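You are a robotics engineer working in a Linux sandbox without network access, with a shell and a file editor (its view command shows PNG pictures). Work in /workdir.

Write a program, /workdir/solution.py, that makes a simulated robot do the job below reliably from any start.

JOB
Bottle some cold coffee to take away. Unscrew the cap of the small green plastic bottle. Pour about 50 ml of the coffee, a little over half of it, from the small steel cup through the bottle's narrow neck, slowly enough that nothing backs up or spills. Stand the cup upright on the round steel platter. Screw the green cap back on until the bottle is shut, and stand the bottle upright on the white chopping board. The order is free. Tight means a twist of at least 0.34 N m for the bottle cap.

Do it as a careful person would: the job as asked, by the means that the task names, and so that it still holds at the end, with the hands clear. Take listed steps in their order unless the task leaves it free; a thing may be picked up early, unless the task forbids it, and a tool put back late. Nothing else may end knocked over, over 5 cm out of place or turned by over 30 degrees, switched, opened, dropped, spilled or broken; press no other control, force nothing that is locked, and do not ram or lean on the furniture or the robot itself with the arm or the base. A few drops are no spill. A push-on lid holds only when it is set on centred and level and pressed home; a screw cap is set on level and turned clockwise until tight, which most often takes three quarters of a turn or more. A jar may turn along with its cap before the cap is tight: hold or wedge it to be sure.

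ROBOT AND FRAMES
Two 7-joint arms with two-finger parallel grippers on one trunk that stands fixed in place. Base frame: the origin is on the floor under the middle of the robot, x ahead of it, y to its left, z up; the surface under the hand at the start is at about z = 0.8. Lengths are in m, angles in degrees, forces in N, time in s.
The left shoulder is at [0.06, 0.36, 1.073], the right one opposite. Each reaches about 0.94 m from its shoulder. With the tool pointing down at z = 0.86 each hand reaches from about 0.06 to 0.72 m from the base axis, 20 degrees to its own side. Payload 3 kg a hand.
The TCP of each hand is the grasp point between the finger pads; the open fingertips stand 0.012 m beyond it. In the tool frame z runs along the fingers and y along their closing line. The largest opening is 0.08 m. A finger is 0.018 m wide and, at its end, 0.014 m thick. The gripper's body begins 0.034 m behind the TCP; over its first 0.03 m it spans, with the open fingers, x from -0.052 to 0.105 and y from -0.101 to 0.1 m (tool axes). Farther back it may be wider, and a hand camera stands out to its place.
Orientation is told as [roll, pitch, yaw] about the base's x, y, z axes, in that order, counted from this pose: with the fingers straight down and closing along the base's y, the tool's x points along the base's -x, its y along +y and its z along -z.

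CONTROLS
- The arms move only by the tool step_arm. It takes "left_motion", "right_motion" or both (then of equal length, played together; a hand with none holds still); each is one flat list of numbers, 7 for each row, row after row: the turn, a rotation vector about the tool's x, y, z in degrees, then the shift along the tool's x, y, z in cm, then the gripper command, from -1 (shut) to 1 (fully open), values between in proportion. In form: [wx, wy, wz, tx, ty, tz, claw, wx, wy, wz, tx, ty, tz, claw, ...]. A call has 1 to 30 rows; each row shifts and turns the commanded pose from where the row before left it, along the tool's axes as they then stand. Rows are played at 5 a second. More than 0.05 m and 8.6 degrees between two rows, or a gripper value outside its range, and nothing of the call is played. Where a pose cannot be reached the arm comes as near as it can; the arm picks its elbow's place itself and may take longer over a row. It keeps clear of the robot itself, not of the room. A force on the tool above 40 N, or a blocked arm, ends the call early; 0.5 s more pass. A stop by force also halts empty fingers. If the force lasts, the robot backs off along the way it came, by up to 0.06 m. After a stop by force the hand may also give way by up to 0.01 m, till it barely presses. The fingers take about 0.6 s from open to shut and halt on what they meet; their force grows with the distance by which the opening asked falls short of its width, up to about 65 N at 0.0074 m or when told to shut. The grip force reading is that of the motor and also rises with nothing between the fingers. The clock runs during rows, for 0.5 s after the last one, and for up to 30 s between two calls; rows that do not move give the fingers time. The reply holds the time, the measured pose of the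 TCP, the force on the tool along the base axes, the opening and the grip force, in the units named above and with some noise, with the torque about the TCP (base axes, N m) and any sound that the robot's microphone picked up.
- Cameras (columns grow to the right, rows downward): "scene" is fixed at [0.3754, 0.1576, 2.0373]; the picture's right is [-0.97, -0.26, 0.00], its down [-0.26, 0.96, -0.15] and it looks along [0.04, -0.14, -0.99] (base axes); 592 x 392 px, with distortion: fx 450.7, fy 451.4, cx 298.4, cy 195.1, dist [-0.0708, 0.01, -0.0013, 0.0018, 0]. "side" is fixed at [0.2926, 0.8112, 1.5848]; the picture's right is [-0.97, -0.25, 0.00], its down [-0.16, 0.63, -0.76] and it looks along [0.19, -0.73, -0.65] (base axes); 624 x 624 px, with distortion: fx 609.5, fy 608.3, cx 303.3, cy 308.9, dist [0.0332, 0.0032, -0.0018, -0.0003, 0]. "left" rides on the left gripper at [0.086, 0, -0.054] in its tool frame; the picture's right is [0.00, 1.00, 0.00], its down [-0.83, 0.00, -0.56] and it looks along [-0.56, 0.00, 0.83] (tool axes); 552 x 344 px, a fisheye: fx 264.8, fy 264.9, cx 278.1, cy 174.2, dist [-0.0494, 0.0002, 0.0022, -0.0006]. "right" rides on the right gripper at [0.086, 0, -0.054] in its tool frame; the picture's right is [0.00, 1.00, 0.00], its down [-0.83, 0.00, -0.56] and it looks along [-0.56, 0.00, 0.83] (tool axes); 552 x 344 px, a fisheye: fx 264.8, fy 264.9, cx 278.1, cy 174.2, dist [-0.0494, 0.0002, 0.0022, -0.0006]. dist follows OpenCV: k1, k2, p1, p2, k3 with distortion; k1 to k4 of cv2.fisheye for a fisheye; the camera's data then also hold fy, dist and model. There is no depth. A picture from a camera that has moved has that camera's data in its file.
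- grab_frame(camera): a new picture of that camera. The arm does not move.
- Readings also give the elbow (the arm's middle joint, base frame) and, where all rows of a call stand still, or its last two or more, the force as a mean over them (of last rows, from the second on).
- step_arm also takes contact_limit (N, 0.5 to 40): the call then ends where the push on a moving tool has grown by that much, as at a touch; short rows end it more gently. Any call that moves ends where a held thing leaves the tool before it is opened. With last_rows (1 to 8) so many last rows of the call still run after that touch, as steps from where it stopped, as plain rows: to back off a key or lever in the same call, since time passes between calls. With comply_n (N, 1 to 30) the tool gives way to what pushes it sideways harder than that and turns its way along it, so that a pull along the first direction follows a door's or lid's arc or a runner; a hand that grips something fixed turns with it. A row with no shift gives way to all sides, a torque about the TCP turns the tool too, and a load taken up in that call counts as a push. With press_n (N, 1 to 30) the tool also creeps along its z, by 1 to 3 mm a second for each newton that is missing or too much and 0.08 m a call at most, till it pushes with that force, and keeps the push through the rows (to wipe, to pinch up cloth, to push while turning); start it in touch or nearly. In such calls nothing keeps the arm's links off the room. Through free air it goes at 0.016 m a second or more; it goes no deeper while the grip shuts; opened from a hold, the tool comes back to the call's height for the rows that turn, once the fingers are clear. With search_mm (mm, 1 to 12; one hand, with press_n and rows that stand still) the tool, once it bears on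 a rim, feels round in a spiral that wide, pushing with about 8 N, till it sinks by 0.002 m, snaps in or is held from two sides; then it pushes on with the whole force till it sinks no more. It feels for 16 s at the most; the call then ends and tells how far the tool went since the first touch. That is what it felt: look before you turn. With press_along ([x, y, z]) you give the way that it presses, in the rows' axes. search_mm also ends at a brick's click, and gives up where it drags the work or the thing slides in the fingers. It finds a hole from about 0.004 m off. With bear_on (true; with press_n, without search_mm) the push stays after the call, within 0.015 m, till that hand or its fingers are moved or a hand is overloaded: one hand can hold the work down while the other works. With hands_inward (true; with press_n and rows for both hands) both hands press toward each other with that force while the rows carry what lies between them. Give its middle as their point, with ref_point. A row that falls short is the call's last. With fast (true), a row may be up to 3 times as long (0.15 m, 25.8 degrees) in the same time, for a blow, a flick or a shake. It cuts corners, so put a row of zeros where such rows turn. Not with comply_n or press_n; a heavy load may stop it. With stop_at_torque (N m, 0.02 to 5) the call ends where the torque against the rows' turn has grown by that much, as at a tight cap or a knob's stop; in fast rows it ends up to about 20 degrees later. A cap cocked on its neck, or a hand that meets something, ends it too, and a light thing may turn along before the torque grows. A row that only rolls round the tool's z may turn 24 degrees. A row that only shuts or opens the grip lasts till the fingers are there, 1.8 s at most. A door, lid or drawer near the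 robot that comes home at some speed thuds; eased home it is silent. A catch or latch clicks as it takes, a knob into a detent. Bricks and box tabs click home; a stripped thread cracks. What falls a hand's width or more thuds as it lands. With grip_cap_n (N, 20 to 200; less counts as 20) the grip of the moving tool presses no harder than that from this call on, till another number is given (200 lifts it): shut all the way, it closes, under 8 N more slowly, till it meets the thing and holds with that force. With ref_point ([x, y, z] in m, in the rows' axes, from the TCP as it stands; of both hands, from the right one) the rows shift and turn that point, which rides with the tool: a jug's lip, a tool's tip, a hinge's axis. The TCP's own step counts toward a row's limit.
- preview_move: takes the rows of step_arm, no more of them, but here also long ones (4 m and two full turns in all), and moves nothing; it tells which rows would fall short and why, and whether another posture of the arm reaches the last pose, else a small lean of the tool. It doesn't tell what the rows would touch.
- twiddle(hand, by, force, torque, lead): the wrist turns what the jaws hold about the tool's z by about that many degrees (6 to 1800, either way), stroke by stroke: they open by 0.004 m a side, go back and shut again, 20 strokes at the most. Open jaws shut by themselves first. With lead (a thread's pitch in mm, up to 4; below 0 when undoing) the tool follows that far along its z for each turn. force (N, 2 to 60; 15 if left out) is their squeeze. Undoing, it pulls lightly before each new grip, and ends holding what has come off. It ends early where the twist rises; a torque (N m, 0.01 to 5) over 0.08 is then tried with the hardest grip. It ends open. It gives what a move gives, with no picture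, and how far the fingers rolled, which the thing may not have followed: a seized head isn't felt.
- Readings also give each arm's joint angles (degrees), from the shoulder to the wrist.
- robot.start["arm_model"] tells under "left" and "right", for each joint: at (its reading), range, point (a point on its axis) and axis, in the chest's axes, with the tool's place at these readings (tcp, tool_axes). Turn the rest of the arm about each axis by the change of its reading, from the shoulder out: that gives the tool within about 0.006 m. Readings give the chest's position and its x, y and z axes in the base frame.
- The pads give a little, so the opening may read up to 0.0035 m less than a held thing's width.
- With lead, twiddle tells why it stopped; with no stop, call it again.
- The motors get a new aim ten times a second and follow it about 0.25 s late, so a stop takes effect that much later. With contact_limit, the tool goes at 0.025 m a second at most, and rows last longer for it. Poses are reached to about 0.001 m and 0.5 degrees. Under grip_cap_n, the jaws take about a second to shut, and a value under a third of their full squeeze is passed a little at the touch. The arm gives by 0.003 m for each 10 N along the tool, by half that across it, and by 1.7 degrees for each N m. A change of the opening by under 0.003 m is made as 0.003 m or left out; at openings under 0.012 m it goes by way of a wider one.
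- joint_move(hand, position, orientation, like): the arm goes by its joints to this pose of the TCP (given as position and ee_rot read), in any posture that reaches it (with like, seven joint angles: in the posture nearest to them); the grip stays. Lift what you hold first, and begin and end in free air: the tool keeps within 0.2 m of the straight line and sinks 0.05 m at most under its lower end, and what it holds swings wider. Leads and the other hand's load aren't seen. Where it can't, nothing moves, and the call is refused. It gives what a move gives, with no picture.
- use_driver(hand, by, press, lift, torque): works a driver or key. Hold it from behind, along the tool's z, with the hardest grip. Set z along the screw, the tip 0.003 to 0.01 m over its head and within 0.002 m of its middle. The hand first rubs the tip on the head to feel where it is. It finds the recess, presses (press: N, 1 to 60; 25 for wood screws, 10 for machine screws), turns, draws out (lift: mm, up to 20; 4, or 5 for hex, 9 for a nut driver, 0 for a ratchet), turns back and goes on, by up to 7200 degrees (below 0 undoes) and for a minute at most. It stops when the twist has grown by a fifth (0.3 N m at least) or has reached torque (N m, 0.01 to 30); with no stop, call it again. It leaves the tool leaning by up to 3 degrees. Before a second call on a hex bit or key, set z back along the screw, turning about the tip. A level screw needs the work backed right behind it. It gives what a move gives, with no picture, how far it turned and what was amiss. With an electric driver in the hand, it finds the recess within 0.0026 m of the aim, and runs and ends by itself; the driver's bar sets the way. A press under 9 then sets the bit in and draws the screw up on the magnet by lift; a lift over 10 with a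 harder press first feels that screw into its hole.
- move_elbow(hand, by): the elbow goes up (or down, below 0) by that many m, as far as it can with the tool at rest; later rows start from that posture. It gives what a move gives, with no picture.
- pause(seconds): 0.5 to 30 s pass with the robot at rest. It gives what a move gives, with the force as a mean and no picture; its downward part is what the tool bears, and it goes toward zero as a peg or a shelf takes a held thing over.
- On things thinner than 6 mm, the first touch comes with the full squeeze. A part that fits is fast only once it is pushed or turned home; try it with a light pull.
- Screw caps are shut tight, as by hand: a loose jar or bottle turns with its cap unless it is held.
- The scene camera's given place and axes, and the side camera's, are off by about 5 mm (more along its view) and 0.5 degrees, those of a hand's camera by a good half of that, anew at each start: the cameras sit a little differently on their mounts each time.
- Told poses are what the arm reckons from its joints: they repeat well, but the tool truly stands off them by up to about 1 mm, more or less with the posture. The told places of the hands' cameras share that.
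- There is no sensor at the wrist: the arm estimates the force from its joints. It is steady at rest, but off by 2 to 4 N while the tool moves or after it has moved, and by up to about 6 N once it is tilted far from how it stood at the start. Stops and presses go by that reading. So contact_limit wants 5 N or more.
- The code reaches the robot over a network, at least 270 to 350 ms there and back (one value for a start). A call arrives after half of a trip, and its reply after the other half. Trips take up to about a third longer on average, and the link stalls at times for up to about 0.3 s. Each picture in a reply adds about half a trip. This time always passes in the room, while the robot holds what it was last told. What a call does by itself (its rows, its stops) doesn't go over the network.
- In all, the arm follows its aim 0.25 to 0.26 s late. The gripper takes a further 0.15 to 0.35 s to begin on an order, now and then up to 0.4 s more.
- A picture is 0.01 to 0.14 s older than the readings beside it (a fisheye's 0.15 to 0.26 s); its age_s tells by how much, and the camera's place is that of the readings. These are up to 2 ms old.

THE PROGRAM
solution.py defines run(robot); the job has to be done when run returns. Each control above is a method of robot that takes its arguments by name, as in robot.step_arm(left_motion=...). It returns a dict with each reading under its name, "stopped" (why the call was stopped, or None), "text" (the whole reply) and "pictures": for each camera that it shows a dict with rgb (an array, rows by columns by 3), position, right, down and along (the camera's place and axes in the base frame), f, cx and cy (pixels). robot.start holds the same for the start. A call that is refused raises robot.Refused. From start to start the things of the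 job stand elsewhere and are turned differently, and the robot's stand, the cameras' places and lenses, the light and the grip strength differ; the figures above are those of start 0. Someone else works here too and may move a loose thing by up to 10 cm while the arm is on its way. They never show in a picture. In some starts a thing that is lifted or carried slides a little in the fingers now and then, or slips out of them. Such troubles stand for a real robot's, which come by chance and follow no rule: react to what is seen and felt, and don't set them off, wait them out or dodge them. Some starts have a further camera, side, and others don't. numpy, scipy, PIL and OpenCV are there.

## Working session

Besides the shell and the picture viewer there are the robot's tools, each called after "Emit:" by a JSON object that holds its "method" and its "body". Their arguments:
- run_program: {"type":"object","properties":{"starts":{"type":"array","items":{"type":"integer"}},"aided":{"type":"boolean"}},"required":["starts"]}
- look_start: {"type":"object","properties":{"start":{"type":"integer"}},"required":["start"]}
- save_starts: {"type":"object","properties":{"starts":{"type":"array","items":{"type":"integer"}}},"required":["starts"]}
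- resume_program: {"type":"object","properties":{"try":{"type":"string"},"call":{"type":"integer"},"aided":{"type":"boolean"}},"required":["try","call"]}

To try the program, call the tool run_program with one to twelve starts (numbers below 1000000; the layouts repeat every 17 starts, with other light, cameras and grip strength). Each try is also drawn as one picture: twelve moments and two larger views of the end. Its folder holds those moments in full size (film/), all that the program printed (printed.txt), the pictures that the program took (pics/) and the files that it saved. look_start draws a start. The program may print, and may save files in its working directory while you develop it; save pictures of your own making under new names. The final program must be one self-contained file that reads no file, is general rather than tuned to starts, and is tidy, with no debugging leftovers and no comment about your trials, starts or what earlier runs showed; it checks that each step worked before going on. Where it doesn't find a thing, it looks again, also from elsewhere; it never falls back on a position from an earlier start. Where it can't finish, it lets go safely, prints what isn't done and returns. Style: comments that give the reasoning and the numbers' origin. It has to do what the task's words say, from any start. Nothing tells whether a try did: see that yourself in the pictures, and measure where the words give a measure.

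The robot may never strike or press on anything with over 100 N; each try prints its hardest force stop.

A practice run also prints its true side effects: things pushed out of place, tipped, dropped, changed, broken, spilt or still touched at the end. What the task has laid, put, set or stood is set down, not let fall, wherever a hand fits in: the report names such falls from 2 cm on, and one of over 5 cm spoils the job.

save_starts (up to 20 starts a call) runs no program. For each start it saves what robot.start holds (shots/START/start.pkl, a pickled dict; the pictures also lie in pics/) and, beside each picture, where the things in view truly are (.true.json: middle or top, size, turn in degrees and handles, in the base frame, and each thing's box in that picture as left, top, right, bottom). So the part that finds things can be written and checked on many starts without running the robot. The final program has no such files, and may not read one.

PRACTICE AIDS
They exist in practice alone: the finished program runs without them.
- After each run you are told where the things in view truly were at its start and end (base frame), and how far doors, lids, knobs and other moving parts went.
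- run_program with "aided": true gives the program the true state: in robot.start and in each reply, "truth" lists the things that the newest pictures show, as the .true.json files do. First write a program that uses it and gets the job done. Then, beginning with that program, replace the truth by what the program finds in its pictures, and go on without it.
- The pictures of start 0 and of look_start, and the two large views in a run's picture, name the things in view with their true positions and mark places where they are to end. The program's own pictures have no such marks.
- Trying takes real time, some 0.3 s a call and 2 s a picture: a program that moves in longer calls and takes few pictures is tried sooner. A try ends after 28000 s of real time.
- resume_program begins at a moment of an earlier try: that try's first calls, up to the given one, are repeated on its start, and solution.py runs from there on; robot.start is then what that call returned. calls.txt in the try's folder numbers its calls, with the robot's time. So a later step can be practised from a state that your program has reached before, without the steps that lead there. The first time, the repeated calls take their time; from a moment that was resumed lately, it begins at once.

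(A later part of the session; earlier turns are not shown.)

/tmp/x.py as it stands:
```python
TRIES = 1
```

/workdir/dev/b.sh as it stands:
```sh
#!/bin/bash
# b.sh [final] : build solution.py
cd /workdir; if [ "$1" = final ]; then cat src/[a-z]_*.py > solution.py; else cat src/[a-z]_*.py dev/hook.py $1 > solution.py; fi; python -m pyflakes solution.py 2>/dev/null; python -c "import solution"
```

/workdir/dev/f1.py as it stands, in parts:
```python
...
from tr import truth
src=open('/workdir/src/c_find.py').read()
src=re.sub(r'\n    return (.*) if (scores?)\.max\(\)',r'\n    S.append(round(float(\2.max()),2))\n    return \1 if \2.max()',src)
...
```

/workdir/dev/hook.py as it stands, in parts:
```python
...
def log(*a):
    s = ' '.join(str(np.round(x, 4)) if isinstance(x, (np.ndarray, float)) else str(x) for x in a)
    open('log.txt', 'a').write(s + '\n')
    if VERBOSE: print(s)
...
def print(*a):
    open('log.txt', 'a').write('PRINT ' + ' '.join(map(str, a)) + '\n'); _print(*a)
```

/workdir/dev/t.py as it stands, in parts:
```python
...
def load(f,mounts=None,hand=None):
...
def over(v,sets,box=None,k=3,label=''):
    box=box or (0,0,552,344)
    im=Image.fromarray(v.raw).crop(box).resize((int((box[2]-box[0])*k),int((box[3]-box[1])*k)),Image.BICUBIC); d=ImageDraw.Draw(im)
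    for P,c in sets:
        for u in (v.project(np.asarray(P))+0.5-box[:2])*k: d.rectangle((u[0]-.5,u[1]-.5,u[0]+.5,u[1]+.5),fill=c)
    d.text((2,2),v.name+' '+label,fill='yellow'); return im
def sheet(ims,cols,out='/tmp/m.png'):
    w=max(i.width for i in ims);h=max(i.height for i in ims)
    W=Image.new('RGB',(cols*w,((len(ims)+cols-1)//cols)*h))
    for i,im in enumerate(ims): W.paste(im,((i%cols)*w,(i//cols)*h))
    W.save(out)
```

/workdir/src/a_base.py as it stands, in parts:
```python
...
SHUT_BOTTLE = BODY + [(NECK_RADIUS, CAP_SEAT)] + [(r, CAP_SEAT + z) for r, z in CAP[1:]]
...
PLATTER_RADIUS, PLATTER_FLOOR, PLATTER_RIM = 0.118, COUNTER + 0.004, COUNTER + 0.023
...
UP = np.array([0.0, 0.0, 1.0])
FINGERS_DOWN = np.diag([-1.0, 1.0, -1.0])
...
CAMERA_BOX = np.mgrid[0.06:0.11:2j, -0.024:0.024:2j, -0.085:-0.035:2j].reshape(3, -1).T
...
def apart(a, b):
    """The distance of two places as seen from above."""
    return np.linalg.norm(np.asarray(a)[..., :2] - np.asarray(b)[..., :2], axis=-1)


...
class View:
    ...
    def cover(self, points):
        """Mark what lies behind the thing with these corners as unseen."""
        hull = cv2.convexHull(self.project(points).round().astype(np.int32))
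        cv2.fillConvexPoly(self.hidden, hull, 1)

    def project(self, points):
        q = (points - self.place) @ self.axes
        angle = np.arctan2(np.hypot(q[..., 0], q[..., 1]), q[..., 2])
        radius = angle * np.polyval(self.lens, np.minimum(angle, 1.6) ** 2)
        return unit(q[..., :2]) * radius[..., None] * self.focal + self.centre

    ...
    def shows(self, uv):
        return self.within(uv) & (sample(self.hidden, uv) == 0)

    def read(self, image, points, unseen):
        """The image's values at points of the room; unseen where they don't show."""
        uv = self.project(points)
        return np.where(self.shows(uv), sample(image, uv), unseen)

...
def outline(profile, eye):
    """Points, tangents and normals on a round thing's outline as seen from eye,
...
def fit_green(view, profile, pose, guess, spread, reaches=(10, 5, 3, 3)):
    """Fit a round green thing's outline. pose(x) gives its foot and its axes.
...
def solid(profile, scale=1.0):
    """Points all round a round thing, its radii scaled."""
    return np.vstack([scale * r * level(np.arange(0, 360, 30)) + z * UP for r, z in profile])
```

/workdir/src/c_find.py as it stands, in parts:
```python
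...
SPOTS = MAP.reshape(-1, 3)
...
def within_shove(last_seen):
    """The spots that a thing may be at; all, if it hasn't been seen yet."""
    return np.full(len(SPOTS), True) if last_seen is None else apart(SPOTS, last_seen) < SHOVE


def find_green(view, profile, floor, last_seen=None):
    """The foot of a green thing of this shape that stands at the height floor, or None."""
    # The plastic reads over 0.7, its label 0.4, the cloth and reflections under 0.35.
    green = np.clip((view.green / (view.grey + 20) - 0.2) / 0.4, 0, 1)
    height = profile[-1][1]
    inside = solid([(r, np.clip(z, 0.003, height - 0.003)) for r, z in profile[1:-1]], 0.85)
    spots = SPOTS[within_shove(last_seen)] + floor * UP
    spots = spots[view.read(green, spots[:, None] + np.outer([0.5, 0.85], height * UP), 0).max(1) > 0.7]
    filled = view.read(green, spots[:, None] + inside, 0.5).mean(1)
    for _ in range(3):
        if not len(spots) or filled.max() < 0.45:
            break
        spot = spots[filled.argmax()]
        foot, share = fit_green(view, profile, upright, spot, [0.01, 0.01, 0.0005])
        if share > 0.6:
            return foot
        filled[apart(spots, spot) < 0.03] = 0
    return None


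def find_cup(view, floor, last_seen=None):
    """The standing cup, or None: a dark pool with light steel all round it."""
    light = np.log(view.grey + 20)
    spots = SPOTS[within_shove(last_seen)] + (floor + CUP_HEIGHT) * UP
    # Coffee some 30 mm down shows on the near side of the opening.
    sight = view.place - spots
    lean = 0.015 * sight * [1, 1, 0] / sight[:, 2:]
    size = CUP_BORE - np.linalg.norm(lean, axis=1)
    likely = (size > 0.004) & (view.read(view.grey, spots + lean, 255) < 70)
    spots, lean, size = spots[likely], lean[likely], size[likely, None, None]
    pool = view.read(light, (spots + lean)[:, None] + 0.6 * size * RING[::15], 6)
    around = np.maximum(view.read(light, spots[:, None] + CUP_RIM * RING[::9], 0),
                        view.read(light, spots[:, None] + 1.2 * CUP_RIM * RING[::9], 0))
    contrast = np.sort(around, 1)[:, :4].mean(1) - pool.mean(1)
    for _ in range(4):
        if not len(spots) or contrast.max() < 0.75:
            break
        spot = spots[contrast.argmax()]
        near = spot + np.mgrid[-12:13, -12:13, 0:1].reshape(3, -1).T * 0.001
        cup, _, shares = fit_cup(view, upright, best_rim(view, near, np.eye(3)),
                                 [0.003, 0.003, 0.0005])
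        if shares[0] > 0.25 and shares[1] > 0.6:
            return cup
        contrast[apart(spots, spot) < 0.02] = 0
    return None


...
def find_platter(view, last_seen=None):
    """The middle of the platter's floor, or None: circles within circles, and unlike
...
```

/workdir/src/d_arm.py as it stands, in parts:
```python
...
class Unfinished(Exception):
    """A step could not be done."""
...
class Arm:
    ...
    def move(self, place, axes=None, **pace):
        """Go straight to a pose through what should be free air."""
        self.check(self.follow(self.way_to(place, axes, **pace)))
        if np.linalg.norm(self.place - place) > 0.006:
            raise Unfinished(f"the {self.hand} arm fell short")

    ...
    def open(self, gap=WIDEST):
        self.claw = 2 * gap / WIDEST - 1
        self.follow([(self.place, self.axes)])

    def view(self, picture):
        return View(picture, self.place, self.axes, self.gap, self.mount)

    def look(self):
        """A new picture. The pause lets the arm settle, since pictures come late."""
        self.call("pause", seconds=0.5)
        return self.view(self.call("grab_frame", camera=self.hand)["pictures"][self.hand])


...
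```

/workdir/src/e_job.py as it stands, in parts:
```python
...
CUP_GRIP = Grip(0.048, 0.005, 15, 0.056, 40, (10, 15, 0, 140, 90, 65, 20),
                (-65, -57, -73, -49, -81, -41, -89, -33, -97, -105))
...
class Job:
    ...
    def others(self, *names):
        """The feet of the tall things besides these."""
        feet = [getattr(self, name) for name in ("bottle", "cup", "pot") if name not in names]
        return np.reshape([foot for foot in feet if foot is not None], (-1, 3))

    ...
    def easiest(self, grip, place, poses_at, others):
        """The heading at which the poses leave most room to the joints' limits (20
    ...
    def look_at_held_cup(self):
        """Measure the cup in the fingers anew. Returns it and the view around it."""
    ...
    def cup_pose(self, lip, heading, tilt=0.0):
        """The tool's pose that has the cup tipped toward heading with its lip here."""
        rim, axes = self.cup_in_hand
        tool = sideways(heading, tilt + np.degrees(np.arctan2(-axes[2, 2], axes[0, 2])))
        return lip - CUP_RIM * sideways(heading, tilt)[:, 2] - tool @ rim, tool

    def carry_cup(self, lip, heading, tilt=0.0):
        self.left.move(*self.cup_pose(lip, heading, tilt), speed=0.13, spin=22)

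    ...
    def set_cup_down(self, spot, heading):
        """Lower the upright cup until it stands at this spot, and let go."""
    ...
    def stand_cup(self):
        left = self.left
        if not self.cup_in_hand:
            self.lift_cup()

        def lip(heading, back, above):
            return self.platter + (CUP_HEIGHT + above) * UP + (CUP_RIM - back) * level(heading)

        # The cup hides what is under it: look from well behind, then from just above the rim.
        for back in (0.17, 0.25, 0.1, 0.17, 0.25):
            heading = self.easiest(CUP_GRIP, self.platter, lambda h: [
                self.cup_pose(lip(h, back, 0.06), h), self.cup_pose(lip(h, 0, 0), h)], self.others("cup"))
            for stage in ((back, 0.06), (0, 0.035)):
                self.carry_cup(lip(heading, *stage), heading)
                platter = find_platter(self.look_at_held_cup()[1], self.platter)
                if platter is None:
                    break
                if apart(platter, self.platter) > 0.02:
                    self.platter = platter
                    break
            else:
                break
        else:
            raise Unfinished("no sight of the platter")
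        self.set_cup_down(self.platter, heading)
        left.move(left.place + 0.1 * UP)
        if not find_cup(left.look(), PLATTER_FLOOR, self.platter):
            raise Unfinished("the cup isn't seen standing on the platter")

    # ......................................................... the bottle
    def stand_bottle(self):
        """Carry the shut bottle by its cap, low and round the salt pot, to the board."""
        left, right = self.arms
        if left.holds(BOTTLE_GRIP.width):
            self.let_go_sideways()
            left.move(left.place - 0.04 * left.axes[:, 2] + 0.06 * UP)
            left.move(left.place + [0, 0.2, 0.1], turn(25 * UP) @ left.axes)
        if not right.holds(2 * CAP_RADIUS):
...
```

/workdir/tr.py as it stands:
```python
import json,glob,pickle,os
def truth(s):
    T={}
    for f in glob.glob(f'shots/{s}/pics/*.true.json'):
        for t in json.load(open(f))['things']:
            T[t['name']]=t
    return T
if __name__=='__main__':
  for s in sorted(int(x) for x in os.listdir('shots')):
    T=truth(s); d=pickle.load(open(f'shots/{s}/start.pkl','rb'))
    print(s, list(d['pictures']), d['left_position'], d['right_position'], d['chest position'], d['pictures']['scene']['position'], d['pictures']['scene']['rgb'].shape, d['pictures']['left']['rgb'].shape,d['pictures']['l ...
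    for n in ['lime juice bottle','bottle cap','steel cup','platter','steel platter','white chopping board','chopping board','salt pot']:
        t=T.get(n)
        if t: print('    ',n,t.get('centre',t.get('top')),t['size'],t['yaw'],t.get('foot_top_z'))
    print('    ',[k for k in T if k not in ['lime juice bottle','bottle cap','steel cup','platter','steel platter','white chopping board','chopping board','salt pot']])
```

```bash
cd /workdir; cat > dev/l.sh <<'E'
#!/bin/bash
# l.sh run [from to]: condensed log
sed -n "${2:-1},${3:-\$}p" /workdir/runs/$1/log.txt | sed -e 's/step_arm //; s/, /,/g; s/\b0\./\./g; s/  */ /g; s/\[ /[/g' | cut -c1-${W:-200}
E
chmod +x dev/l.sh; dev/l.sh 025_start13 | tail -14; dev/l.sh 025_start9 | sed -n '/^22 /,$p'
```

```text
21 left t 32.6 [.4098,.267,.8531] [-2.4,1.9,-1.1] [.3,-.32,-.65] .08 .0 [34 23 13 150 -83 90 -6]
22 left {'grip_cap_n': 45} t 34.7 [.4097,.2669,.8531] [-2.7,2.2,-1.1] [.3,-.33,-.67] .0648 39.9 [34 23 13 151 -83 90 -6]
23 left t 35.9 [.4097,.267,.8587] [-3.0,2.6,-2.4] [.33,-.36,-.7] .0648 40.1 [34 22 13 151 -82 90 -6]
24 left t 38.3 [.4606,.134,.8594] [-1.6,3.1,-2.3] [.31,-.4,-.43] .0645 38.3 [39 24 14 146 -108 86 -11]
25 left t 39.5 [.4607,.1341,.8592] [-1.5,3.1,-2.1] [.28,-.36,-.43] .0645 38.5 [39 24 14 146 -107 86 -11]
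26 left {'contact_limit': 6} t 41.3 [.4599,.1357,.8531] [-1.5,2.4,-1.3] [.19,-.36,-.33] .0645 38.1 [39 25 13 146 -108 87 -11]
27 left t 42.7 [.4599,.1356,.8532] [-1.6,2.5,-.9] [.19,-.38,-.34] .08 .0 [39 25 13 146 -108 87 -11]
28 left {'grip_cap_n': 45} t 44.5 [.4599,.1356,.8531] [-1.6,2.5,-.9] [.19,-.37,-.34] .0642 39.6 [39 25 13 146 -108 87 -11]
29 right t 48.6 [.4635,.1359,1.0787] [-.3,-.3,1.4] [.01,-.02,.2] .08 .0 [3 26 58 96 -23 72 45]
30 right t 50.6 [.4642,.1359,1.0791] [.0,1.6,1.2] [.01,.07,-.06] .08 .1 [-8 40 76 94 -40 78 -63]
31 right t 52.5 [.4632,.1357,.9928] [.1,1.9,1.5] [-.11,.04,.08] .08 .1 [-6 44 71 101 -45 70 -60]
 find_green None true [.465,.136,.872] -25.0
PRINT Trying to unscrew the cap: no sight of the bottle's top
PRINT Not done: unscrew the cap; pour the coffee; stand the cup on the platter; find the board; screw the cap on; stand the bottle on the board.
22 left {'grip_cap_n': 45} t 33.9 [.456,.0442,.8534] [-2.4,.5,1.0] [.07,.03,-.11] .0644 40.0 [42 29 17 139 -111 87 -15]
23 right t 36.9 [.4596,.0454,1.0798] [-1.0,-1.5,-1.3] [.01,-.22,-.02] .08 .0 [18 4 28 113 -2 64 27]
24 right t 39.0 [.4607,.045,1.0798] [-1.0,-.7,-1.3] [-.04,-.15,-.07] .08 .1 [15 4 31 113 -2 64 -85]
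25 right t 41.1 [.4598,.0449,.9925] [-1.2,-.3,.2] [-.02,-.02,.2] .08 .1 [10 11 37 120 -8 52 -80]
 find_green [.4617 .0448 .8008] true [.461,.045,.872] 44.0
28 right t 45.6 [.4596,.0444,.9937] [-2.7,-.5,.3] [.09,-.36,.02] .08 .0 [10 10 36 120 -8 52 99]
29 right t 46.9 [.4601,.0454,.9918] [-.6,-.5,-.2] [.08,-.19,.07] .08 .0 [10 11 36 120 -8 52 98]
 find_green [.4608 .0449 .8003] true [.461,.045,.872] 44.0
32 right t 49.9 [.4601,.0449,.9921] [-1.5,-.1,-.9] [-.06,-.26,-.02] .08 .0 [5 12 42 120 -10 52 72]
33 right t 51.9 [.461,.0449,.943] [-.7,-1.4,.7] [.1,-.12,.09] .08 .0 [7 17 40 122 -15 46 75]
34 right {'grip_cap_n': 60} t 53.6 [.4611,.0448,.9431] [-1.5,-1.4,-.1] [.12,-.17,.06] .0281 58.2 [7 17 40 122 -15 46 75]
35 right t 57.6 [.4614,.0451,.9452] [-2.2,-.8,1.9] [-.06,-.17,-.16] .0281 58.0 [-20 34 70 119 -40 55 -98]
36 right t 59.1 [.4612,.0449,.9439] [-2.5,-.4,-.3] [.0,-.33,-.08] .0451 .0 [-20 34 70 119 -40 55 -98]
37 right t 61.7 [.461,.0442,.9437] [.0,-1.4,-.9] [.05,.02,.02] .0451 .1 [8 16 38 121 -14 47 75]
38 right t 63.0 [.4611,.0455,.9436] [-.9,-1.0,-.7] [.04,-.19,.06] .0451 .2 [8 16 38 122 -14 46 74]
39 right {'grip_cap_n': 60} t 64.9 [.4611,.0452,.9437] [-1.0,-2.0,-.6] [.04,-.2,.06] .0278 58.0 [8 16 38 122 -14 46 74]
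40 right t 68.7 [.4616,.045,.9455] [-1.2,-.6,-.2] [.07,-.04,.03] .0278 58.2 [-20 34 70 120 -40 55 -99]
41 right {'contact_limit': 8} t 70.7 [.4613,.0451,.9628] [-.7,-1.2,-.8] [.07,-.02,-.01] .0278 58.0 [-22 33 73 119 -38 56 -100]
42 right t 72.4 [.461,.0448,1.03] [-.2,-.7,-.1] [-.01,-.09,-.08] .0278 58.2 [-28 28 81 116 -32 63 -104]
43 right t 74.6 [.4614,.0457,1.0302] [-1.1,-.9,-.5] [.0,-.06,.01] .0278 58.6 [-10 11 58 117 -11 57 32]
44 right t 77.4 [.415,-.2846,1.0303] [-.4,.2,.0] [-.02,.05,-.03] .0278 57.8 [-16 -34 27 154 17 58 -21]
45 left t 78.8 [.4559,.044,.8534] [.1,.3,1.1] [.17,.03,-.15] .08 .2 [42 29 17 139 -111 87 -15]
46 left t 80.8 [.3874,.0296,.8609] [-.5,.5,.8] [.13,.14,-.19] .08 .1 [46 27 22 142 -102 91 -14]
47 left t 83.0 [.3877,.0308,1.0499] [-.8,2.2,1.0] [.13,.16,-.39] .08 .1 [43 -8 25 150 -92 76 -37]
48 joint_move left t 87.9 [.5503,.3219,1.0499] [.3,-.6,.7] [-.01,-.17,.0] .08 .1 [-2 5 -17 130 70 90 43]
 find_cup Cup([.5659 .1748 .8751] tilt .0 90.3ml) true [.564,.173,.838] -123.0
 find_green [.4615 .0435 .7988] true [.461,.045,.871] 43.0
51 left t 91.9 [.5579,.2746,.9351] [1.0,-1.4,1.1] [.14,.26,.04] .08 .1 [-3 19 -10 130 78 84 31]
 find_cup Cup([.5645 .175 .8766] tilt .0 88.0ml) true [.564,.173,.838] -123.0
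 find_green [.4607 .0435 .7996] true [.461,.045,.871] 43.0
54 left t 95.8 [.5606,.2285,.867] [.7,.1,1.0] [.07,.04,-.05] .08 .0 [0 28 -6 128 84 79 24]
 find_cup Cup([.5642 .1747 .8762] tilt .0 87.4ml) true [.564,.173,.838] -123.0
 find_green [.4606 .0445 .7994] true [.461,.045,.871] 43.0
57 left t 99.8 [.5637,.1793,.849] [1.5,-1.5,1.3] [.13,.15,-.05] .08 .1 [3 30 -2 127 89 75 23]
58 left {'grip_cap_n': 40} t 102.0 [.5639,.1793,.8491] [1.2,-1.5,1.5] [.14,.11,-.04] .0556 38.8 [3 30 -2 127 89 75 23]
 fit_held_cup Cup([.5643 .1735 .8752] tilt .1 87.7ml)
61 left t 106.5 [.5638,.1796,1.0131] [.5,-.6,-2.8] [-.13,.23,-.07] .0556 38.6 [3 8 -2 133 84 76 41]
62 left t 109.1 [.5424,.2536,1.0166] [1.5,-1.6,-1.7] [.09,.01,-.11] .0556 39.4 [-4 18 -6 117 58 101 38]
 fit_held_cup Cup([.5402 .2479 1.043 ] tilt .2 87.7ml)
 find_green [.4613 .0442 .7997] true [.461,.045,.871] 43.0
65 left t 113.5 [.4917,.1252,.9725] [.5,.4,-1.9] [-.04,.0,.09] .0556 39.5 [11 5 2 133 57 67 45]
 fit_held_cup Cup([.486 .1108 .9937] tilt 23.0 86.3ml)
 fit_mouth [.4609 .0451 .943 ] true [.461,.045,.871] 43.0
68 left t 117.4 [.4843,.1039,.9681] [2.2,-.5,-1.8] [.08,.18,.11] .0556 39.5 [16 2 6 135 47 54 58]
 fit_held_cup Cup([.4769 .0844 .9853] tilt 38.2 84.6ml)
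 fit_mouth [.461 .0451 .943 ] true [.461,.045,.871] 43.0
71 left t 121.4 [.477,.0865,.9691] [1.1,-.2,-2.6] [.04,.1,.1] .0556 38.4 [18 0 8 136 41 49 65]
 fit_held_cup Cup([.469 .0653 .9828] tilt 45.3 82.6ml)
74 left t 130.1 [.4767,.0844,.9682] [2.1,-.4,-.1] [-.01,.14,.01] .0556 38.3 [18 1 8 136 42 50 65]
75 left t 133.3 [.4951,.1325,.9668] [1.4,-1.6,-1.4] [-.05,.12,.01] .0556 38.5 [4 16 1 128 68 87 34]
 fit_held_cup Cup([.493 .127 .9927] tilt .2 37.5ml)
PRINT Poured about 50 ml.
78 left t 140.1 [.4125,.568,.9131] [1.8,-1.1,-.5] [.08,.18,-.19] .0556 38.3 [-27 19 -30 138 67 94 21]
 fit_held_cup Cup([.4158 .5634 .9397] tilt .2 37.6ml)
 find_platter [.512 .424 .804] true [.51,.42,.804] 180.0
81 left t 144.7 [.5044,.4246,.8874] [1.1,.1,.0] [.08,.21,-.13] .0556 39.2 [-14 17 -18 144 88 80 20]
 fit_held_cup Cup([.5072 .4195 .9138] tilt .2 37.5ml)
 find_platter [.528 .416 .804] true [.51,.42,.804] 180.0
84 left t 150.0 [.3943,.6337,.9128] [1.5,-1.3,-.2] [.32,.1,-.18] .0556 38.7 [-31 26 -33 127 63 101 20]
 fit_held_cup Cup([.3972 .629 .9389] tilt .1 38.1ml)
 find_platter [.512 .424 .804] true [.51,.42,.804] 180.0
87 left t 155.3 [.5259,.4203,.8879] [1.5,.4,-.1] [.15,.19,-.17] .0556 39.0 [-13 19 -17 140 89 80 22]
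 fit_held_cup Cup([.5283 .4155 .9141] tilt .1 37.5ml)
 find_platter None true [.51,.42,.804] 180.0
90 left t 159.5 [.472,.5065,.9125] [1.6,-.1,-1.4] [.24,.02,-.17] .0556 38.9 [-20 16 -24 140 76 87 23]
 fit_held_cup Cup([.4751 .5012 .9386] tilt .1 37.7ml)
 find_platter [.52 .42 .804] true [.51,.42,.804] 180.0
93 left t 163.6 [.5248,.4204,.8881] [.1,.6,-.2] [.03,.14,-.05] .0556 38.7 [-14 19 -16 141 89 80 22]
 fit_held_cup Cup([.5279 .4155 .9141] tilt .1 37.6ml)
 find_platter None true [.51,.42,.804] 180.0
96 left t 168.3 [.4359,.5655,.9128] [1.2,-.5,.0] [.24,.13,-.22] .0556 38.6 [-27 20 -27 135 69 93 22]
 fit_held_cup Cup([.4391 .5609 .9389] tilt .2 37.7ml)
 find_platter [.512 .424 .804] true [.51,.42,.804] 180.0
99 left t 173.0 [.525,.4205,.8882] [.0,1.3,-.7] [.07,.14,-.06] .0556 38.7 [-14 19 -15 140 89 80 22]
 fit_held_cup Cup([.528 .4158 .9142] tilt .2 37.7ml)
 find_platter None true [.51,.42,.804] 180.0
102 left t 178.3 [.393,.633,.9128] [.5,-1.3,-.4] [.22,.03,-.05] .0556 39.0 [-32 25 -32 128 63 101 20]
 fit_held_cup Cup([.3958 .6282 .9397] tilt .1 38.0ml)
 find_platter [.508 .424 .804] true [.51,.42,.804] 180.0
PRINT Trying to stand the cup on the platter: no sight of the platter
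PRINT Not done: stand the cup on the platter; find the board; screw the cap on; stand the bottle on the board.
```

```bash
cd /workdir; cat > /tmp/a.py <<'E'
exec(open('/workdir/dev/t.py').read())
v=load('runs/025_start13/v033r.pkl')
L=v.last
la=Rotation.from_euler('xyz',L['left_ee_rot'],degrees=True).as_matrix()@FINGERS_DOWN
v.cover(np.array(L['left_position'])+CAMERA_BOX@la.T)
foot,sh=fit_green(v,SHUT_BOTTLE,upright,np.array([.465,.136,.8]),[.01,.01,.0005]);print(foot,sh)
p=outline(SHUT_BOTTLE,v.place-foot)[0]+foot
ims=[over(v,[(p,'red')],(180,50,380,250),k=3)]
green = np.clip((v.green / (v.grey + 20) - 0.2) / 0.4, 0, 1)
v.raw=np.uint8(np.dstack([v.hidden*120,green*255,v.grey*0]));ims.append(over(v,[(p,'red')],(180,50,380,250),k=3))
v.raw=np.uint8(np.dstack([np.clip(v.green*4+40,0,255)]*3));ims.append(over(v,[],(180,50,380,250),k=3))
for f in ('v083l','v092l','v080l'): ims.append(over(load(f'runs/025_start9/{f}.pkl'),[],k=1.08))
sheet(ims,3)
E
python /tmp/a.py
```

```text
[0.4642 0.1365 0.8009] 0.7581395348837209
```

View /tmp/m.png

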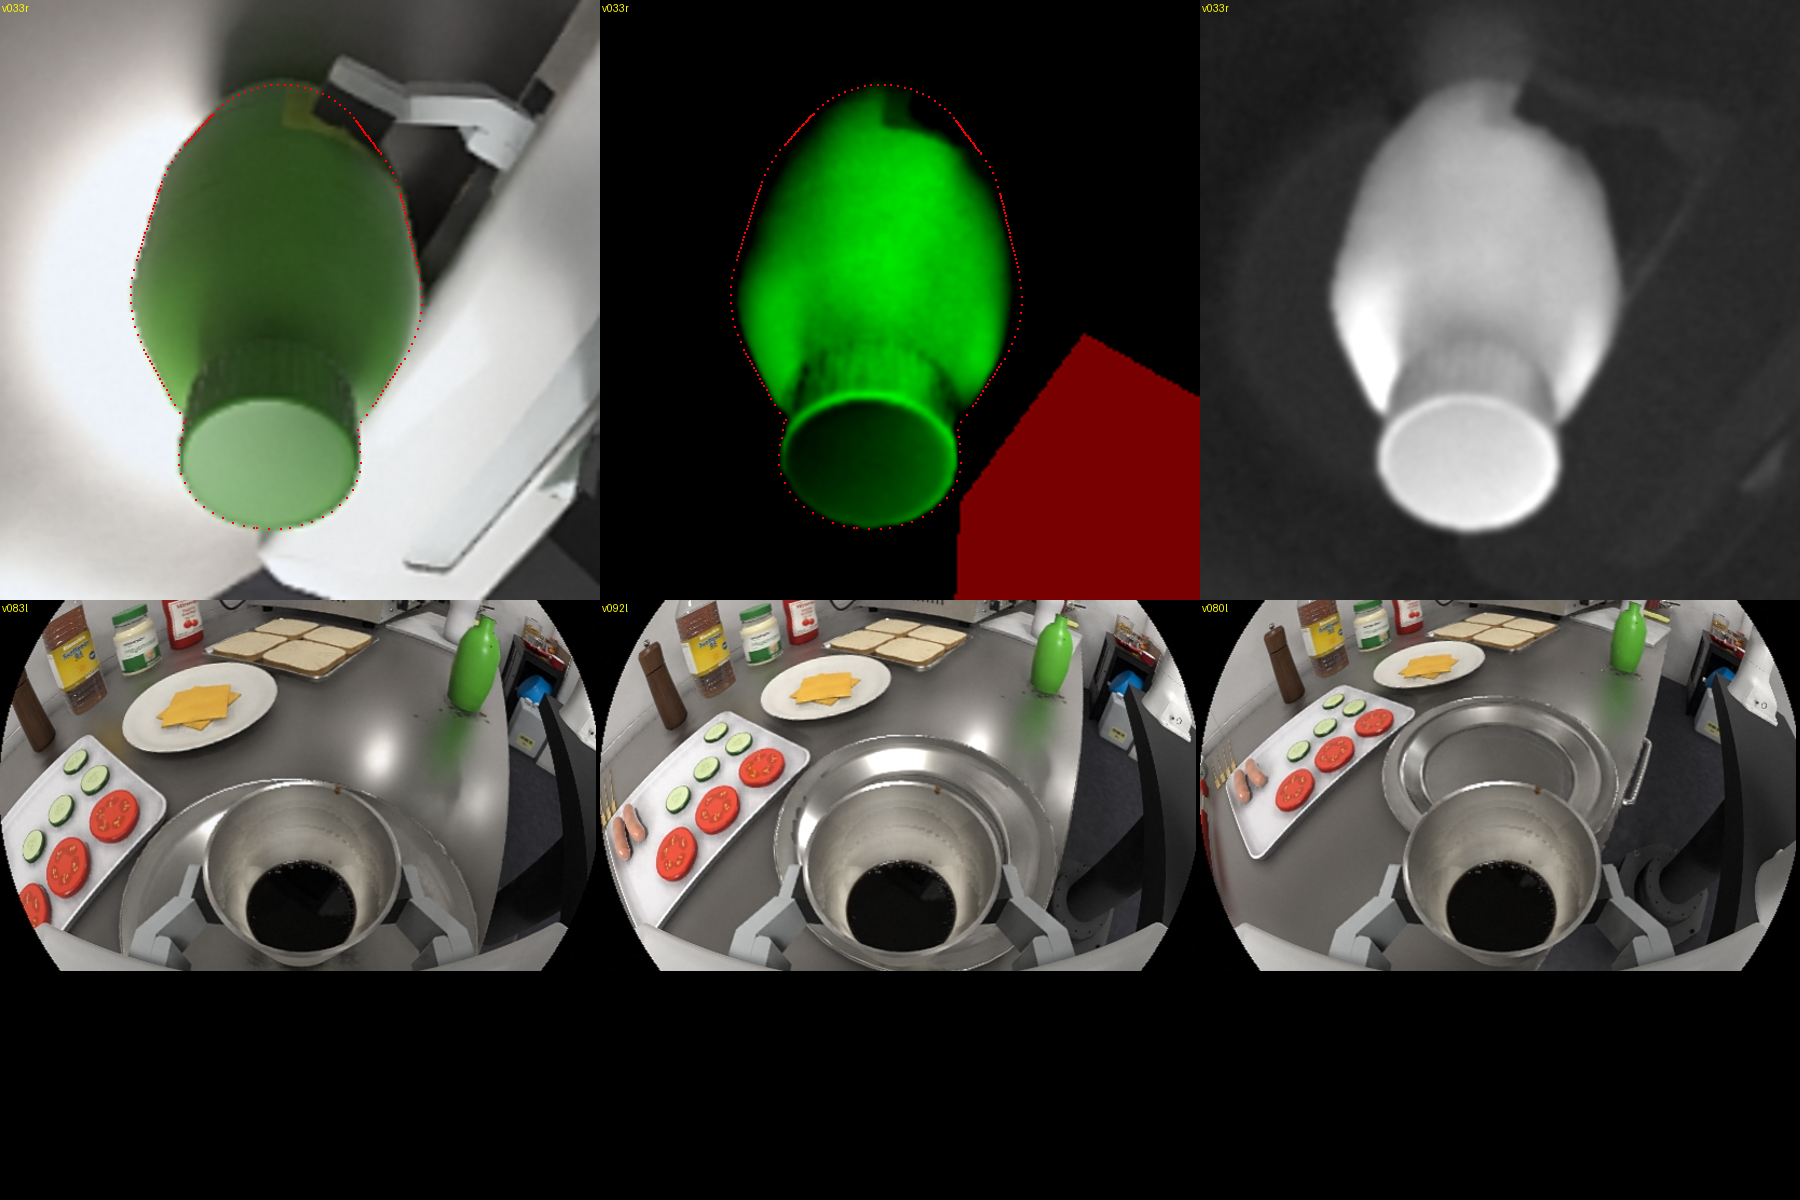

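```bash
cd /workdir; python - <<'E'
p='src/c_find.py'; s=open(p).read()
a=s.index("    # The plastic reads over 0.7"); b=s.index("def find_cup")
s=s[:a]+'''    # Over its brightness, the plastic's green reads 0.45 or more, anything else's under 0.35.
    plastic = np.float32(view.green > 0.36 * (view.grey + 20))
    height = profile[-1][1]
    spots = SPOTS[within_shove(last_seen)] + floor * UP
    core = spots[:, None] + np.outer([0.5, 0.85], height * UP)
    on_plastic = view.read(plastic, core, 0) == 1
    if not on_plastic.any():
        return None
    green = np.clip(view.green / np.median(view.read(view.green, core[on_plastic], 0)), 0, 1)
    spots = spots[on_plastic.any(1)]
    inside = solid([(r, np.clip(z, 0.003, height - 0.003)) for r, z in profile[1:-1]], 0.85)
    filled = view.read(green, spots[:, None] + inside, 0.55).mean(1)
    for _ in range(3):
        if filled.max() < 0.55:
            break
        spot = spots[filled.argmax()]
        foot, share = fit_green(view, profile, upright, spot, [0.01, 0.01, 0.0005])
        if share > 0.6:
            return foot
        filled[apart(spots, spot) < 0.03] = 0
    return None


'''+s[b:]
open(p,'w').write(s)
p='src/e_job.py'; s=open(p).read()
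a=s.index("        # The cup hides what is under it"); b=s.index("    # ......................................................... the bottle")
s=s[:a]+'''        # The cup hides what is under it, so the hand comes in from behind and looks twice.
        for back in (0.19, 0.26, 0.19, 0.26):
            planned = self.platter
            heading = self.easiest(CUP_GRIP, planned, lambda h: [
                self.cup_pose(lip(h, back, 0.06), h), self.cup_pose(lip(h, 0, 0), h)], self.others("cup"))
            for stage in ((back, 0.06), (0.1, 0.04)):
                self.carry_cup(lip(heading, *stage), heading)
                platter = find_platter(self.look_at_held_cup()[1], self.platter)
                if platter is None:
                    break
                self.platter = platter
            if platter is not None and apart(platter, planned) < 0.03:
                break
        else:
            raise Unfinished("no sight of the platter")
        self.carry_cup(lip(heading, 0, 0.03), heading)
        self.set_cup_down(self.platter, heading)
        left.move(left.place + 0.1 * UP)
        if not find_cup(left.look(), PLATTER_FLOOR, self.platter):
            raise Unfinished("the cup isn't seen standing on the platter")

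'''+s[b:]
open(p,'w').write(s)
E
cat > dev/g1.py <<'E'
exec(open('/workdir/dev/t.py').read())
from tr import truth
fs=[f for a in sys.argv[1:] for f in sorted(glob.glob(a))]
_fg=fit_green; SH=[]
def fit_green(*a,**k):
    r=_fg(*a,**k); SH.append(round(r[1],2)); return r
for f in fs:
    v=load(f); SH.clear()
    s=int(f.split('start')[1].split('/')[0])%17
    t=(v.truth or {}).get('lime juice bottle') or truth(s)['lime juice bottle']
    r=find_green(v,SHUT_BOTTLE,.8); c=np.array(t['centre'])
    print(f[5:-4],'vis' if v.shows(v.project(c[None]))[0] else '-',None if r is None else ((r-c)[:2]*1000).round(),SH,end=' | ')
E
python dev/g1.py 'runs/020_start*/*.pkl' 'runs/025_start13/v*.pkl' 'runs/025_start9/v0[0-3]*.pkl'; dev/b.sh /tmp/x.py
```

```text
020_start1/v000l vis [4. 3.] [0.97] | 020_start1/v000r - None [] | 020_start1/v003l vis [-2. -5.] [0.99] | 020_start1/v005r vis [ 0. -1.] [1.0] | 020_start1/v008l vis [-2. -2.] [1.0] | 020_start1/v010r vis [-2. -1.] [1.0] | 020_start13/v000l vis [-2. -2.] [1.0] | 020_start13/v000r vis [-6. -1.] [0.97] | 020_start13/v003l vis [-0. -3.] [1.0] | 020_start13/v005r vis [-2.  2.] [1.0] | 020_start13/v008l vis [-2. -2.] [0.94] | 020_start13/v010r vis [-2. -1.] [0.97] | 020_start2/v000l vis [ 4. -0.] [1.0] | 020_start2/v000r vis [-3.  2.] [1.0] | 020_start2/v003l vis [ 1. -1.] [1.0] | 020_start2/v005r vis [-1.  3.] [1.0] | 020_start2/v008l vis [-0.  1.] [1.0] | 020_start2/v010r vis [-1. -0.] [1.0] | 020_start3/v000l vis [-1. -0.] [0.97] | 020_start3/v000r vis [ 4. -4.] [0.98] | 020_start3/v003l vis [-0. -2.] [0.98] | 020_start3/v005r vis [ 1. -2.] [1.0] | 020_start3/v008l vis [-1. -0.] [1.0] | 020_start3/v010r vis [ 1. -1.] [0.98] | 020_start4/v000l vis [-5. -1.] [0.86] | 020_start4/v000r - None [] | 020_start4/v003l vis [-3. -4.] [0.91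] | 020_start4/v005r vis [-4.  1.] [0.98] | 020_start4/v008l vis [-2. -1.] [1.0] | 020_start4/v010r vis [-3. -0.] [1.0] | 020_start5/v000l vis [-5. -1.] [1.0] | 020_start5/v000r - None [] | 020_start5/v003l vis [0. 1.] [1.0] | 020_start5/v005r vis [3. 8.] [1.0] | 020_start5/v008l vis [-1.  0.] [1.0] | 020_start5/v010r vis [2. 4.] [1.0] | 020_start6/v000l vis [-2.  3.] [1.0] | 020_start6/v000r vis [-0. -2.] [1.0] | 020_start6/v003l vis [-2.  2.] [1.0] | 020_start6/v005r vis [ 2. -3.] [1.0] | 020_start6/v008l vis [-1.  1.] [1.0] | 020_start6/v010r vis [ 1. -2.] [1.0] | 020_start9/v000l vis [1. 0.] [1.0] | 020_start9/v000r vis [-3. -2.] [1.0] | 020_start9/v003l vis [-1. -5.] [1.0] | 020_start9/v005r vis [-2. -3.] [1.0] | 020_start9/v008l vis [-1. -2.] [1.0] | 020_start9/v010r vis [-1. -3.] [1.0] | 025_start13/v003r vis [-3.  7.] [0.98] | 025_start13/v005l vis [-2. -2.] [1.0] | 025_start13/v008r vis [-2.  0.] [1.0] | 025_start13/v010l vis [-2. -2.] [0.95] | 025_start13/v014l vis [-1.  1.] [1.0] | 025_start13/v017l vis [-2. -0.] [0.91] | 025_start13/v020l vis [-2. -0.] [0.84] | 025_start13/v033r vis [-1.  0.] [0.76] | 025_start9/v003r vis [-4. -3.] [1.0] | 025_start9/v005l vis [-1. -3.] [1.0] | 025_start9/v008r vis [-1. -3.] [1.0] | 025_start9/v010l vis [-0. -2.] [1.0] | 025_start9/v014l vis [-1.  1.] [1.0] | 025_start9/v017l vis [-1.  0.] [1.0] | 025_start9/v020l vis [-1. -0.] [0.91] | 025_start9/v027r vis [ 1. -0.] [0.81] | 025_start9/v031r vis [-0. -0.] [0.72] | 
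```

```bash
cd /workdir; python - <<'E'
p='src/c_find.py'; s=open(p).read()
s=s.replace('''        if share > 0.6:
            return foot''','''        if share > 0.5:
            return foot''')
open(p,'w').write(s)
E
dev/b.sh /tmp/x.py
```

```text
(no output)
```

Emit:
{"method": "run_program", "body": {"starts": [13,6], "aided": true}}

```text
start 13: the program ran to its end; ended at 175 s after 97 calls; force stops 0; side effects: lime bottle/cap is still touched; picture: runs/026_start13/film.png
truly, at the start (base frame, m): lime juice bottle middle [0.414, 0.27, 0.871], turned 9.0 degrees; steel cup middle [0.509, 0.328, 0.838], turned 96.0 degrees; platter top [0.44, 0.701, 0.804], turned -85.0 degrees; white chopping board top [0.442, -0.319, 0.814], turned -174.0 degrees; bottle cap middle [0.414, 0.27, 0.938], turned 9.0 degrees; slice of bread middle [0.717, -0.187, 1.004]; slice of bread middle [0.719, -0.186, 0.991]; slice of bread middle [0.719, -0.187, 0.979]; left press lid middle [0.817, -0.134, 1.051], turned to 17.5 degrees (shut 0.0, open 42.0); slice of bread middle [0.719, -0.187, 0.966]; left press dial middle [0.611, -0.15, 0.864], turned to 0.0 degrees (shut 0.0, open 240.0); slice of bread middle [0.661, 0.121, 0.81]
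truly, at the end (base frame, m): lime juice bottle middle [0.466, 0.136, 0.871], turned -26.0 degrees; steel cup middle [0.434, 0.698, 0.842], turned 138.0 degrees; platter top [0.439, 0.701, 0.804], turned -85.0 degrees; white chopping board top [0.442, -0.319, 0.814], turned -174.0 degrees; bottle cap middle [0.418, -0.2, 1.025], turned -161.0 degrees; steel platter middle [0.439, 0.701, 0.811], turned -85.0 degrees; drip tray middle [0.628, -0.254, 0.915], turned 180.0 degrees; left press dial middle [0.611, -0.15, 0.864], turned to 0.0 degrees (shut 0.0, open 240.0); chopping board middle [0.446, -0.357, 0.807], turned -174.0 degrees; salt pot cap middle [0.495, -0.481, 0.965], turned -174.0 degrees; slice of bread middle [0.717, -0.187, 1.004]; slice of bread middle [0.719, -0.186, 0.991]; slice of bread middle [0.719, -0.187, 0.979]; slice of bread middle [0.719, -0.187, 0.966]; slice of tomato middle [0.645, 0.73, 0.808], turned -100.0 degrees; slice of tomato middle [0.645, 0.66, 0.808], turned -140.0 degrees
truly, parts that move: left press lid turns from 0 (shut) to 42 (open) degrees: 17.5 at the start, 17.5 to 17.5 on the way, 17.5 at the end; left press dial turns from 0 (shut) to 240 (open) degrees: 0 at the start, 0 to 0 on the way, 0 at the end; right press dial turns from 0 (shut) to 240 (open) degrees: 0 at the start, 0 to 0 on the way, 0 at the end; right press lid turns from 0 (shut) to 42 (open) degrees: 20.5 at the start, 20.5 to 20.5 on the way, 20.5 at the end; right counter drawer slides from 0 (shut) to 380 (open) mm: 0 at the start, 0 to 0 on the way, 0 at the end; left counter drawer slides from 0 (shut) to 380 (open) mm: 0 at the start, 0 to 0 on the way, 0 at the end
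Poured about 60 ml.
Trying to stand the cup on the platter: the cup isn't seen standing on the platter
Not done: stand the cup on the platter; find the board; screw the cap on; stand the bottle on the board.

start 6: the program ran to its end; ended at 163 s after 96 calls; force stops 0; side effects: pick cup tipped; lime bottle/cap is still touched; pick cup is still touched; picture: runs/026_start6/film.png
truly, at the start (base frame, m): lime juice bottle middle [0.463, 0.167, 0.871], turned 64.0 degrees; steel cup middle [0.541, 0.286, 0.838], turned -56.0 degrees; platter top [0.476, 0.634, 0.804], turned -77.0 degrees; white chopping board top [0.524, -0.262, 0.814], turned 6.0 degrees; salt pot cap middle [0.472, -0.1, 0.965], turned 6.0 degrees; bottle cap middle [0.463, 0.167, 0.938], turned 64.0 degrees; salt pot middle [0.472, -0.1, 0.887], turned 6.0 degrees
truly, at the end (base frame, m): lime juice bottle middle [0.466, 0.137, 0.871], turned 52.0 degrees; steel cup middle [0.478, 0.202, 0.987], turned -66.0 degrees; platter top [0.476, 0.634, 0.804], turned -77.0 degrees; white chopping board top [0.524, -0.262, 0.814], turned 6.0 degrees; bottle cap middle [0.418, -0.199, 1.026], turned -83.0 degrees; salt pot cap middle [0.472, -0.1, 0.965], turned 6.0 degrees; salt pot middle [0.472, -0.1, 0.887], turned 6.0 degrees; chopping board middle [0.52, -0.224, 0.807], turned 6.0 degrees; left press dial middle [0.661, -0.2, 0.864], turned to 0.0 degrees (shut 0.0, open 240.0); slice of bread middle [0.711, 0.187, 0.81]; drip tray middle [0.678, -0.304, 0.915], turned -180.0 degrees; slice of bread middle [0.711, 0.072, 0.81]; right counter drawer middle [0.554, 0.297, 0.676], slid to 0.0 (shut 0.0, open 0.38); slice of bread middle [0.767, -0.236,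 1.004]; slice of bread middle [0.769, -0.236, 0.991]; slice of bread middle [0.769, -0.237, 0.979]
truly, parts that move: right press dial turns from 0 (shut) to 240 (open) degrees: 0 at the start, 0 to 0 on the way, 0 at the end; left press dial turns from 0 (shut) to 240 (open) degrees: 0 at the start, 0 to 0 on the way, 0 at the end; right counter drawer slides from 0 (shut) to 380 (open) mm: 0 at the start, 0 to 0 on the way, 0 at the end
Trying to pour the coffee: the cup's rim doesn't show
Not done: pour the coffee; stand the cup on the platter; find the board; screw the cap on; stand the bottle on the board.
```

```bash
cd /workdir; dev/l.sh 026_start13 | sed -n '/grip_cap_n.: 40/,$p'; dev/l.sh 026_start6 | sed -n '/grip_cap_n.: 40/,$p'
```

```text
64 left {'grip_cap_n': 40} t 114.5 [.5059,.3344,.8493] [.6,1.1,-.8] [-.23,-.13,.05] .0558 37.4 [-7 24 -13 141 90 80 16]
 fit_held_cup Cup([.5079 .329 .8746] tilt .3 87.3ml)
67 left t 119.3 [.506,.3341,1.0126] [-.3,.2,-2.3] [-.07,-.13,.02] .0558 36.5 [-7 -4 -14 148 81 77 37]
68 left t 122.3 [.5146,.3518,1.0178] [-.6,1.1,-1.4] [-.09,-.06,.15] .0558 37.3 [-8 14 -14 123 56 103 34]
 fit_held_cup Cup([.5134 .3459 1.0427] tilt .3 87.9ml)
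 find_green [.4675 .1353 .7995] true [.466,.136,.871] -26.0
71 left t 126.8 [.4855,.2195,.9742] [.5,.3,-2.5] [-.39,-.09,.12] .0558 37.3 [5 0 -4 140 56 69 44]
 fit_held_cup Cup([.4824 .2047 .9948] tilt 23.0 85.8ml)
 fit_mouth [.467 .137 .943] true [.466,.136,.871] -26.0
74 left t 130.7 [.4799,.1977,.969] [.4,1.3,-1.8] [-.25,-.1,.13] .0558 37.3 [9 -5 1 143 47 54 55]
 fit_held_cup Cup([.4755 .1779 .9855] tilt 38.6 84.7ml)
 fit_mouth [.4663 .1361 .943 ] true [.466,.136,.871] -26.0
77 left t 134.6 [.4757,.1789,.9698] [1.1,.7,-1.4] [-.25,-.06,-.05] .0558 37.1 [11 -7 4 144 42 49 63]
 fit_held_cup Cup([.4712 .1581 .9833] tilt 43.1 86.4ml)
80 left t 143.9 [.4748,.1764,.9699] [.7,.9,-1.4] [-.33,.03,-.04] .0555 36.1 [11 -7 5 144 41 48 65]
81 left t 147.2 [.4862,.2279,.9681] [.1,1.7,.9] [-.09,-.2,.17] .0555 36.2 [0 10 -7 136 66 87 32]
 fit_held_cup Cup([.4847 .2216 .9922] tilt .2 26.8ml)
PRINT Poured about 60 ml.
84 left t 155.1 [.2573,.7743,.9142] [-.8,.9,-1.5] [-.03,-.01,-.13] .0549 39.2 [-46 27 -44 129 74 99 23]
 fit_held_cup Cup([.2636 .772 .9434] tilt 2.6 22.5ml)
 find_platter [.436 .704 .804] true [.44,.701,.804] -85.0
87 left t 159.6 [.3397,.7456,.8898] [-2.7,1.3,-2.2] [-.15,-.3,-.22] .0549 38.4 [-41 28 -37 132 84 95 23]
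 fit_held_cup Cup([.3444 .7437 .9191] tilt .1 22.6ml)
 find_platter [.44 .696 .804] true [.44,.701,.804] -85.0
90 left t 164.4 [.435,.6981,.8799] [-.5,1.5,-1.5] [-.11,-.13,-.23] .0542 39.6 [-33 26 -30 134 95 86 24]
91 left t 165.8 [.4355,.698,.8596] [-1.0,.8,-3.1] [-.06,-.26,-.04] .0542 40.0 [-33 30 -30 133 97 87 22]
92 left {'contact_limit': 6} t 167.8 stopped in row 6 (left hand): the force on the tool changed by as much as was asked; the commanded pose now lies on the row's line,as far along as the tool got [.4
93 left t 169.2 [.4347,.6981,.8477] [.1,.7,-.1] [.02,-.04,-.05] .08 .1 [-34 32 -30 132 97 88 21]
94 left t 171.3 [.3726,.7243,.8654] [.1,2.2,-1.1] [-.04,-.3,-.39] .08 .0 [-38 30 -34 133 89 92 21]
95 left t 173.2 [.3729,.724,.9647] [-1.1,2.1,-1.2] [-.01,-.35,-.19] .08 .1 [-35 13 -38 137 82 87 32]
 find_cup None true [.434,.698,.842] 138.0
PRINT Trying to stand the cup on the platter: the cup isn't seen standing on the platter
PRINT Not done: stand the cup on the platter; find the board; screw the cap on; stand the bottle on the board.
64 left {'grip_cap_n': 40} t 110.0 [.5387,.2925,.8498] [.0,-1.0,1.3] [.15,-.08,.19] .0554 36.4 [4 27 -18 136 92 82 19]
 fit_held_cup Cup([.5405 .2866 .8752] tilt .4 87.3ml)
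67 left t 114.8 [.5388,.2913,1.0126] [-.7,-.3,-1.2] [.11,-.23,.24] .0554 36.4 [6 1 -19 142 83 77 38]
68 left t 117.5 [.5108,.3554,1.0177] [-1.0,-1.6,-1.3] [.15,-.25,.13] .055 33.7 [-1 14 -23 123 57 105 33]
 fit_held_cup Cup([.5092 .3477 1.043 ] tilt .2 87.5ml)
 find_green [.4649 .1367 .7999] true [.466,.137,.871] 52.0
71 left t 121.9 [.4824,.2228,.9739] [-.1,-.8,-.5] [.27,-.04,.13] .055 33.7 [13 -1 -12 140 56 68 43]
 fit_held_cup Cup([.4788 .2065 .994 ] tilt 23.0 86.5ml)
 fit_mouth [.4653 .1371 .943 ] true [.466,.137,.871] 52.0
74 left t 125.8 [.4796,.1992,.9702] [-.2,.6,-1.2] [-.02,.05,.19] .055 33.7 [17 -6 -7 143 47 54 56]
 fit_held_cup Cup([.4751 .1782 .9852] tilt 38.6 85.1ml)
 fit_mouth [.4658 .1369 .943 ] true [.466,.137,.871] 52.0
77 left t 129.6 [.4753,.1806,.9709] [.5,.7,-.7] [-.09,.23,.1] .0547 31.7 [18 -7 -3 144 41 49 64]
 fit_held_cup Cup([.4704 .1569 .9836] tilt 45.2 81.6ml)
80 left t 138.3 [.4749,.1801,.9689] [1.2,-.3,1.0] [.17,-.01,.14] .0546 31.1 [18 -6 -3 144 42 49 62]
81 left t 141.7 [.4859,.2312,.9666] [.5,-1.6,.2] [.18,-.19,-.01] .0546 31.2 [11 12 -20 135 67 91 30]
 fit_held_cup Cup([.4842 .2231 .9927] tilt .1 44.0ml)
84 left t 146.0 [.5113,.3588,1.0172] [-.2,-1.3,.5] [.27,-.16,-.06] .0546 31.2 [1 15 -26 123 57 105 33]
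 fit_held_cup Cup([.5097 .3505 1.0431] tilt .1 44.3ml)
 find_green [.4649 .1371 .7999] true [.466,.137,.871] 52.0
87 left t 150.9 [.4841,.2247,.987] [1.1,.6,-1.8] [.13,.04,.13] .0546 31.3 [18 -8 -11 143 42 56 57]
 fit_held_cup Cup([.4792 .2022 1.0018] tilt 39.1 41.8ml)
 fit_mouth [.4651 .1373 .943 ] true [.466,.137,.871] 52.0
90 left t 154.8 [.4772,.1981,.9825] [-.7,.9,-1.0] [-.12,.21,.16] .0546 31.3 [19 -10 -4 145 28 47 74]
 fit_held_cup None
93 left t 158.8 [.4772,.1982,.9923] [.3,.6,-2.6] [-.07,.17,-.02] .0546 30.9 [19 -11 -4 144 27 49 75]
 fit_held_cup None
96 left t 162.7 [.4778,.1981,1.002] [.1,.6,-2.4] [-.1,.18,-.03] .0546 31.6 [19 -12 -4 144 26 50 76]
PRINT Trying to pour the coffee: the cup's rim doesn't show
PRINT Not done: pour the coffee; stand the cup on the platter; find the board; screw the cap on; stand the bottle on the board.
```

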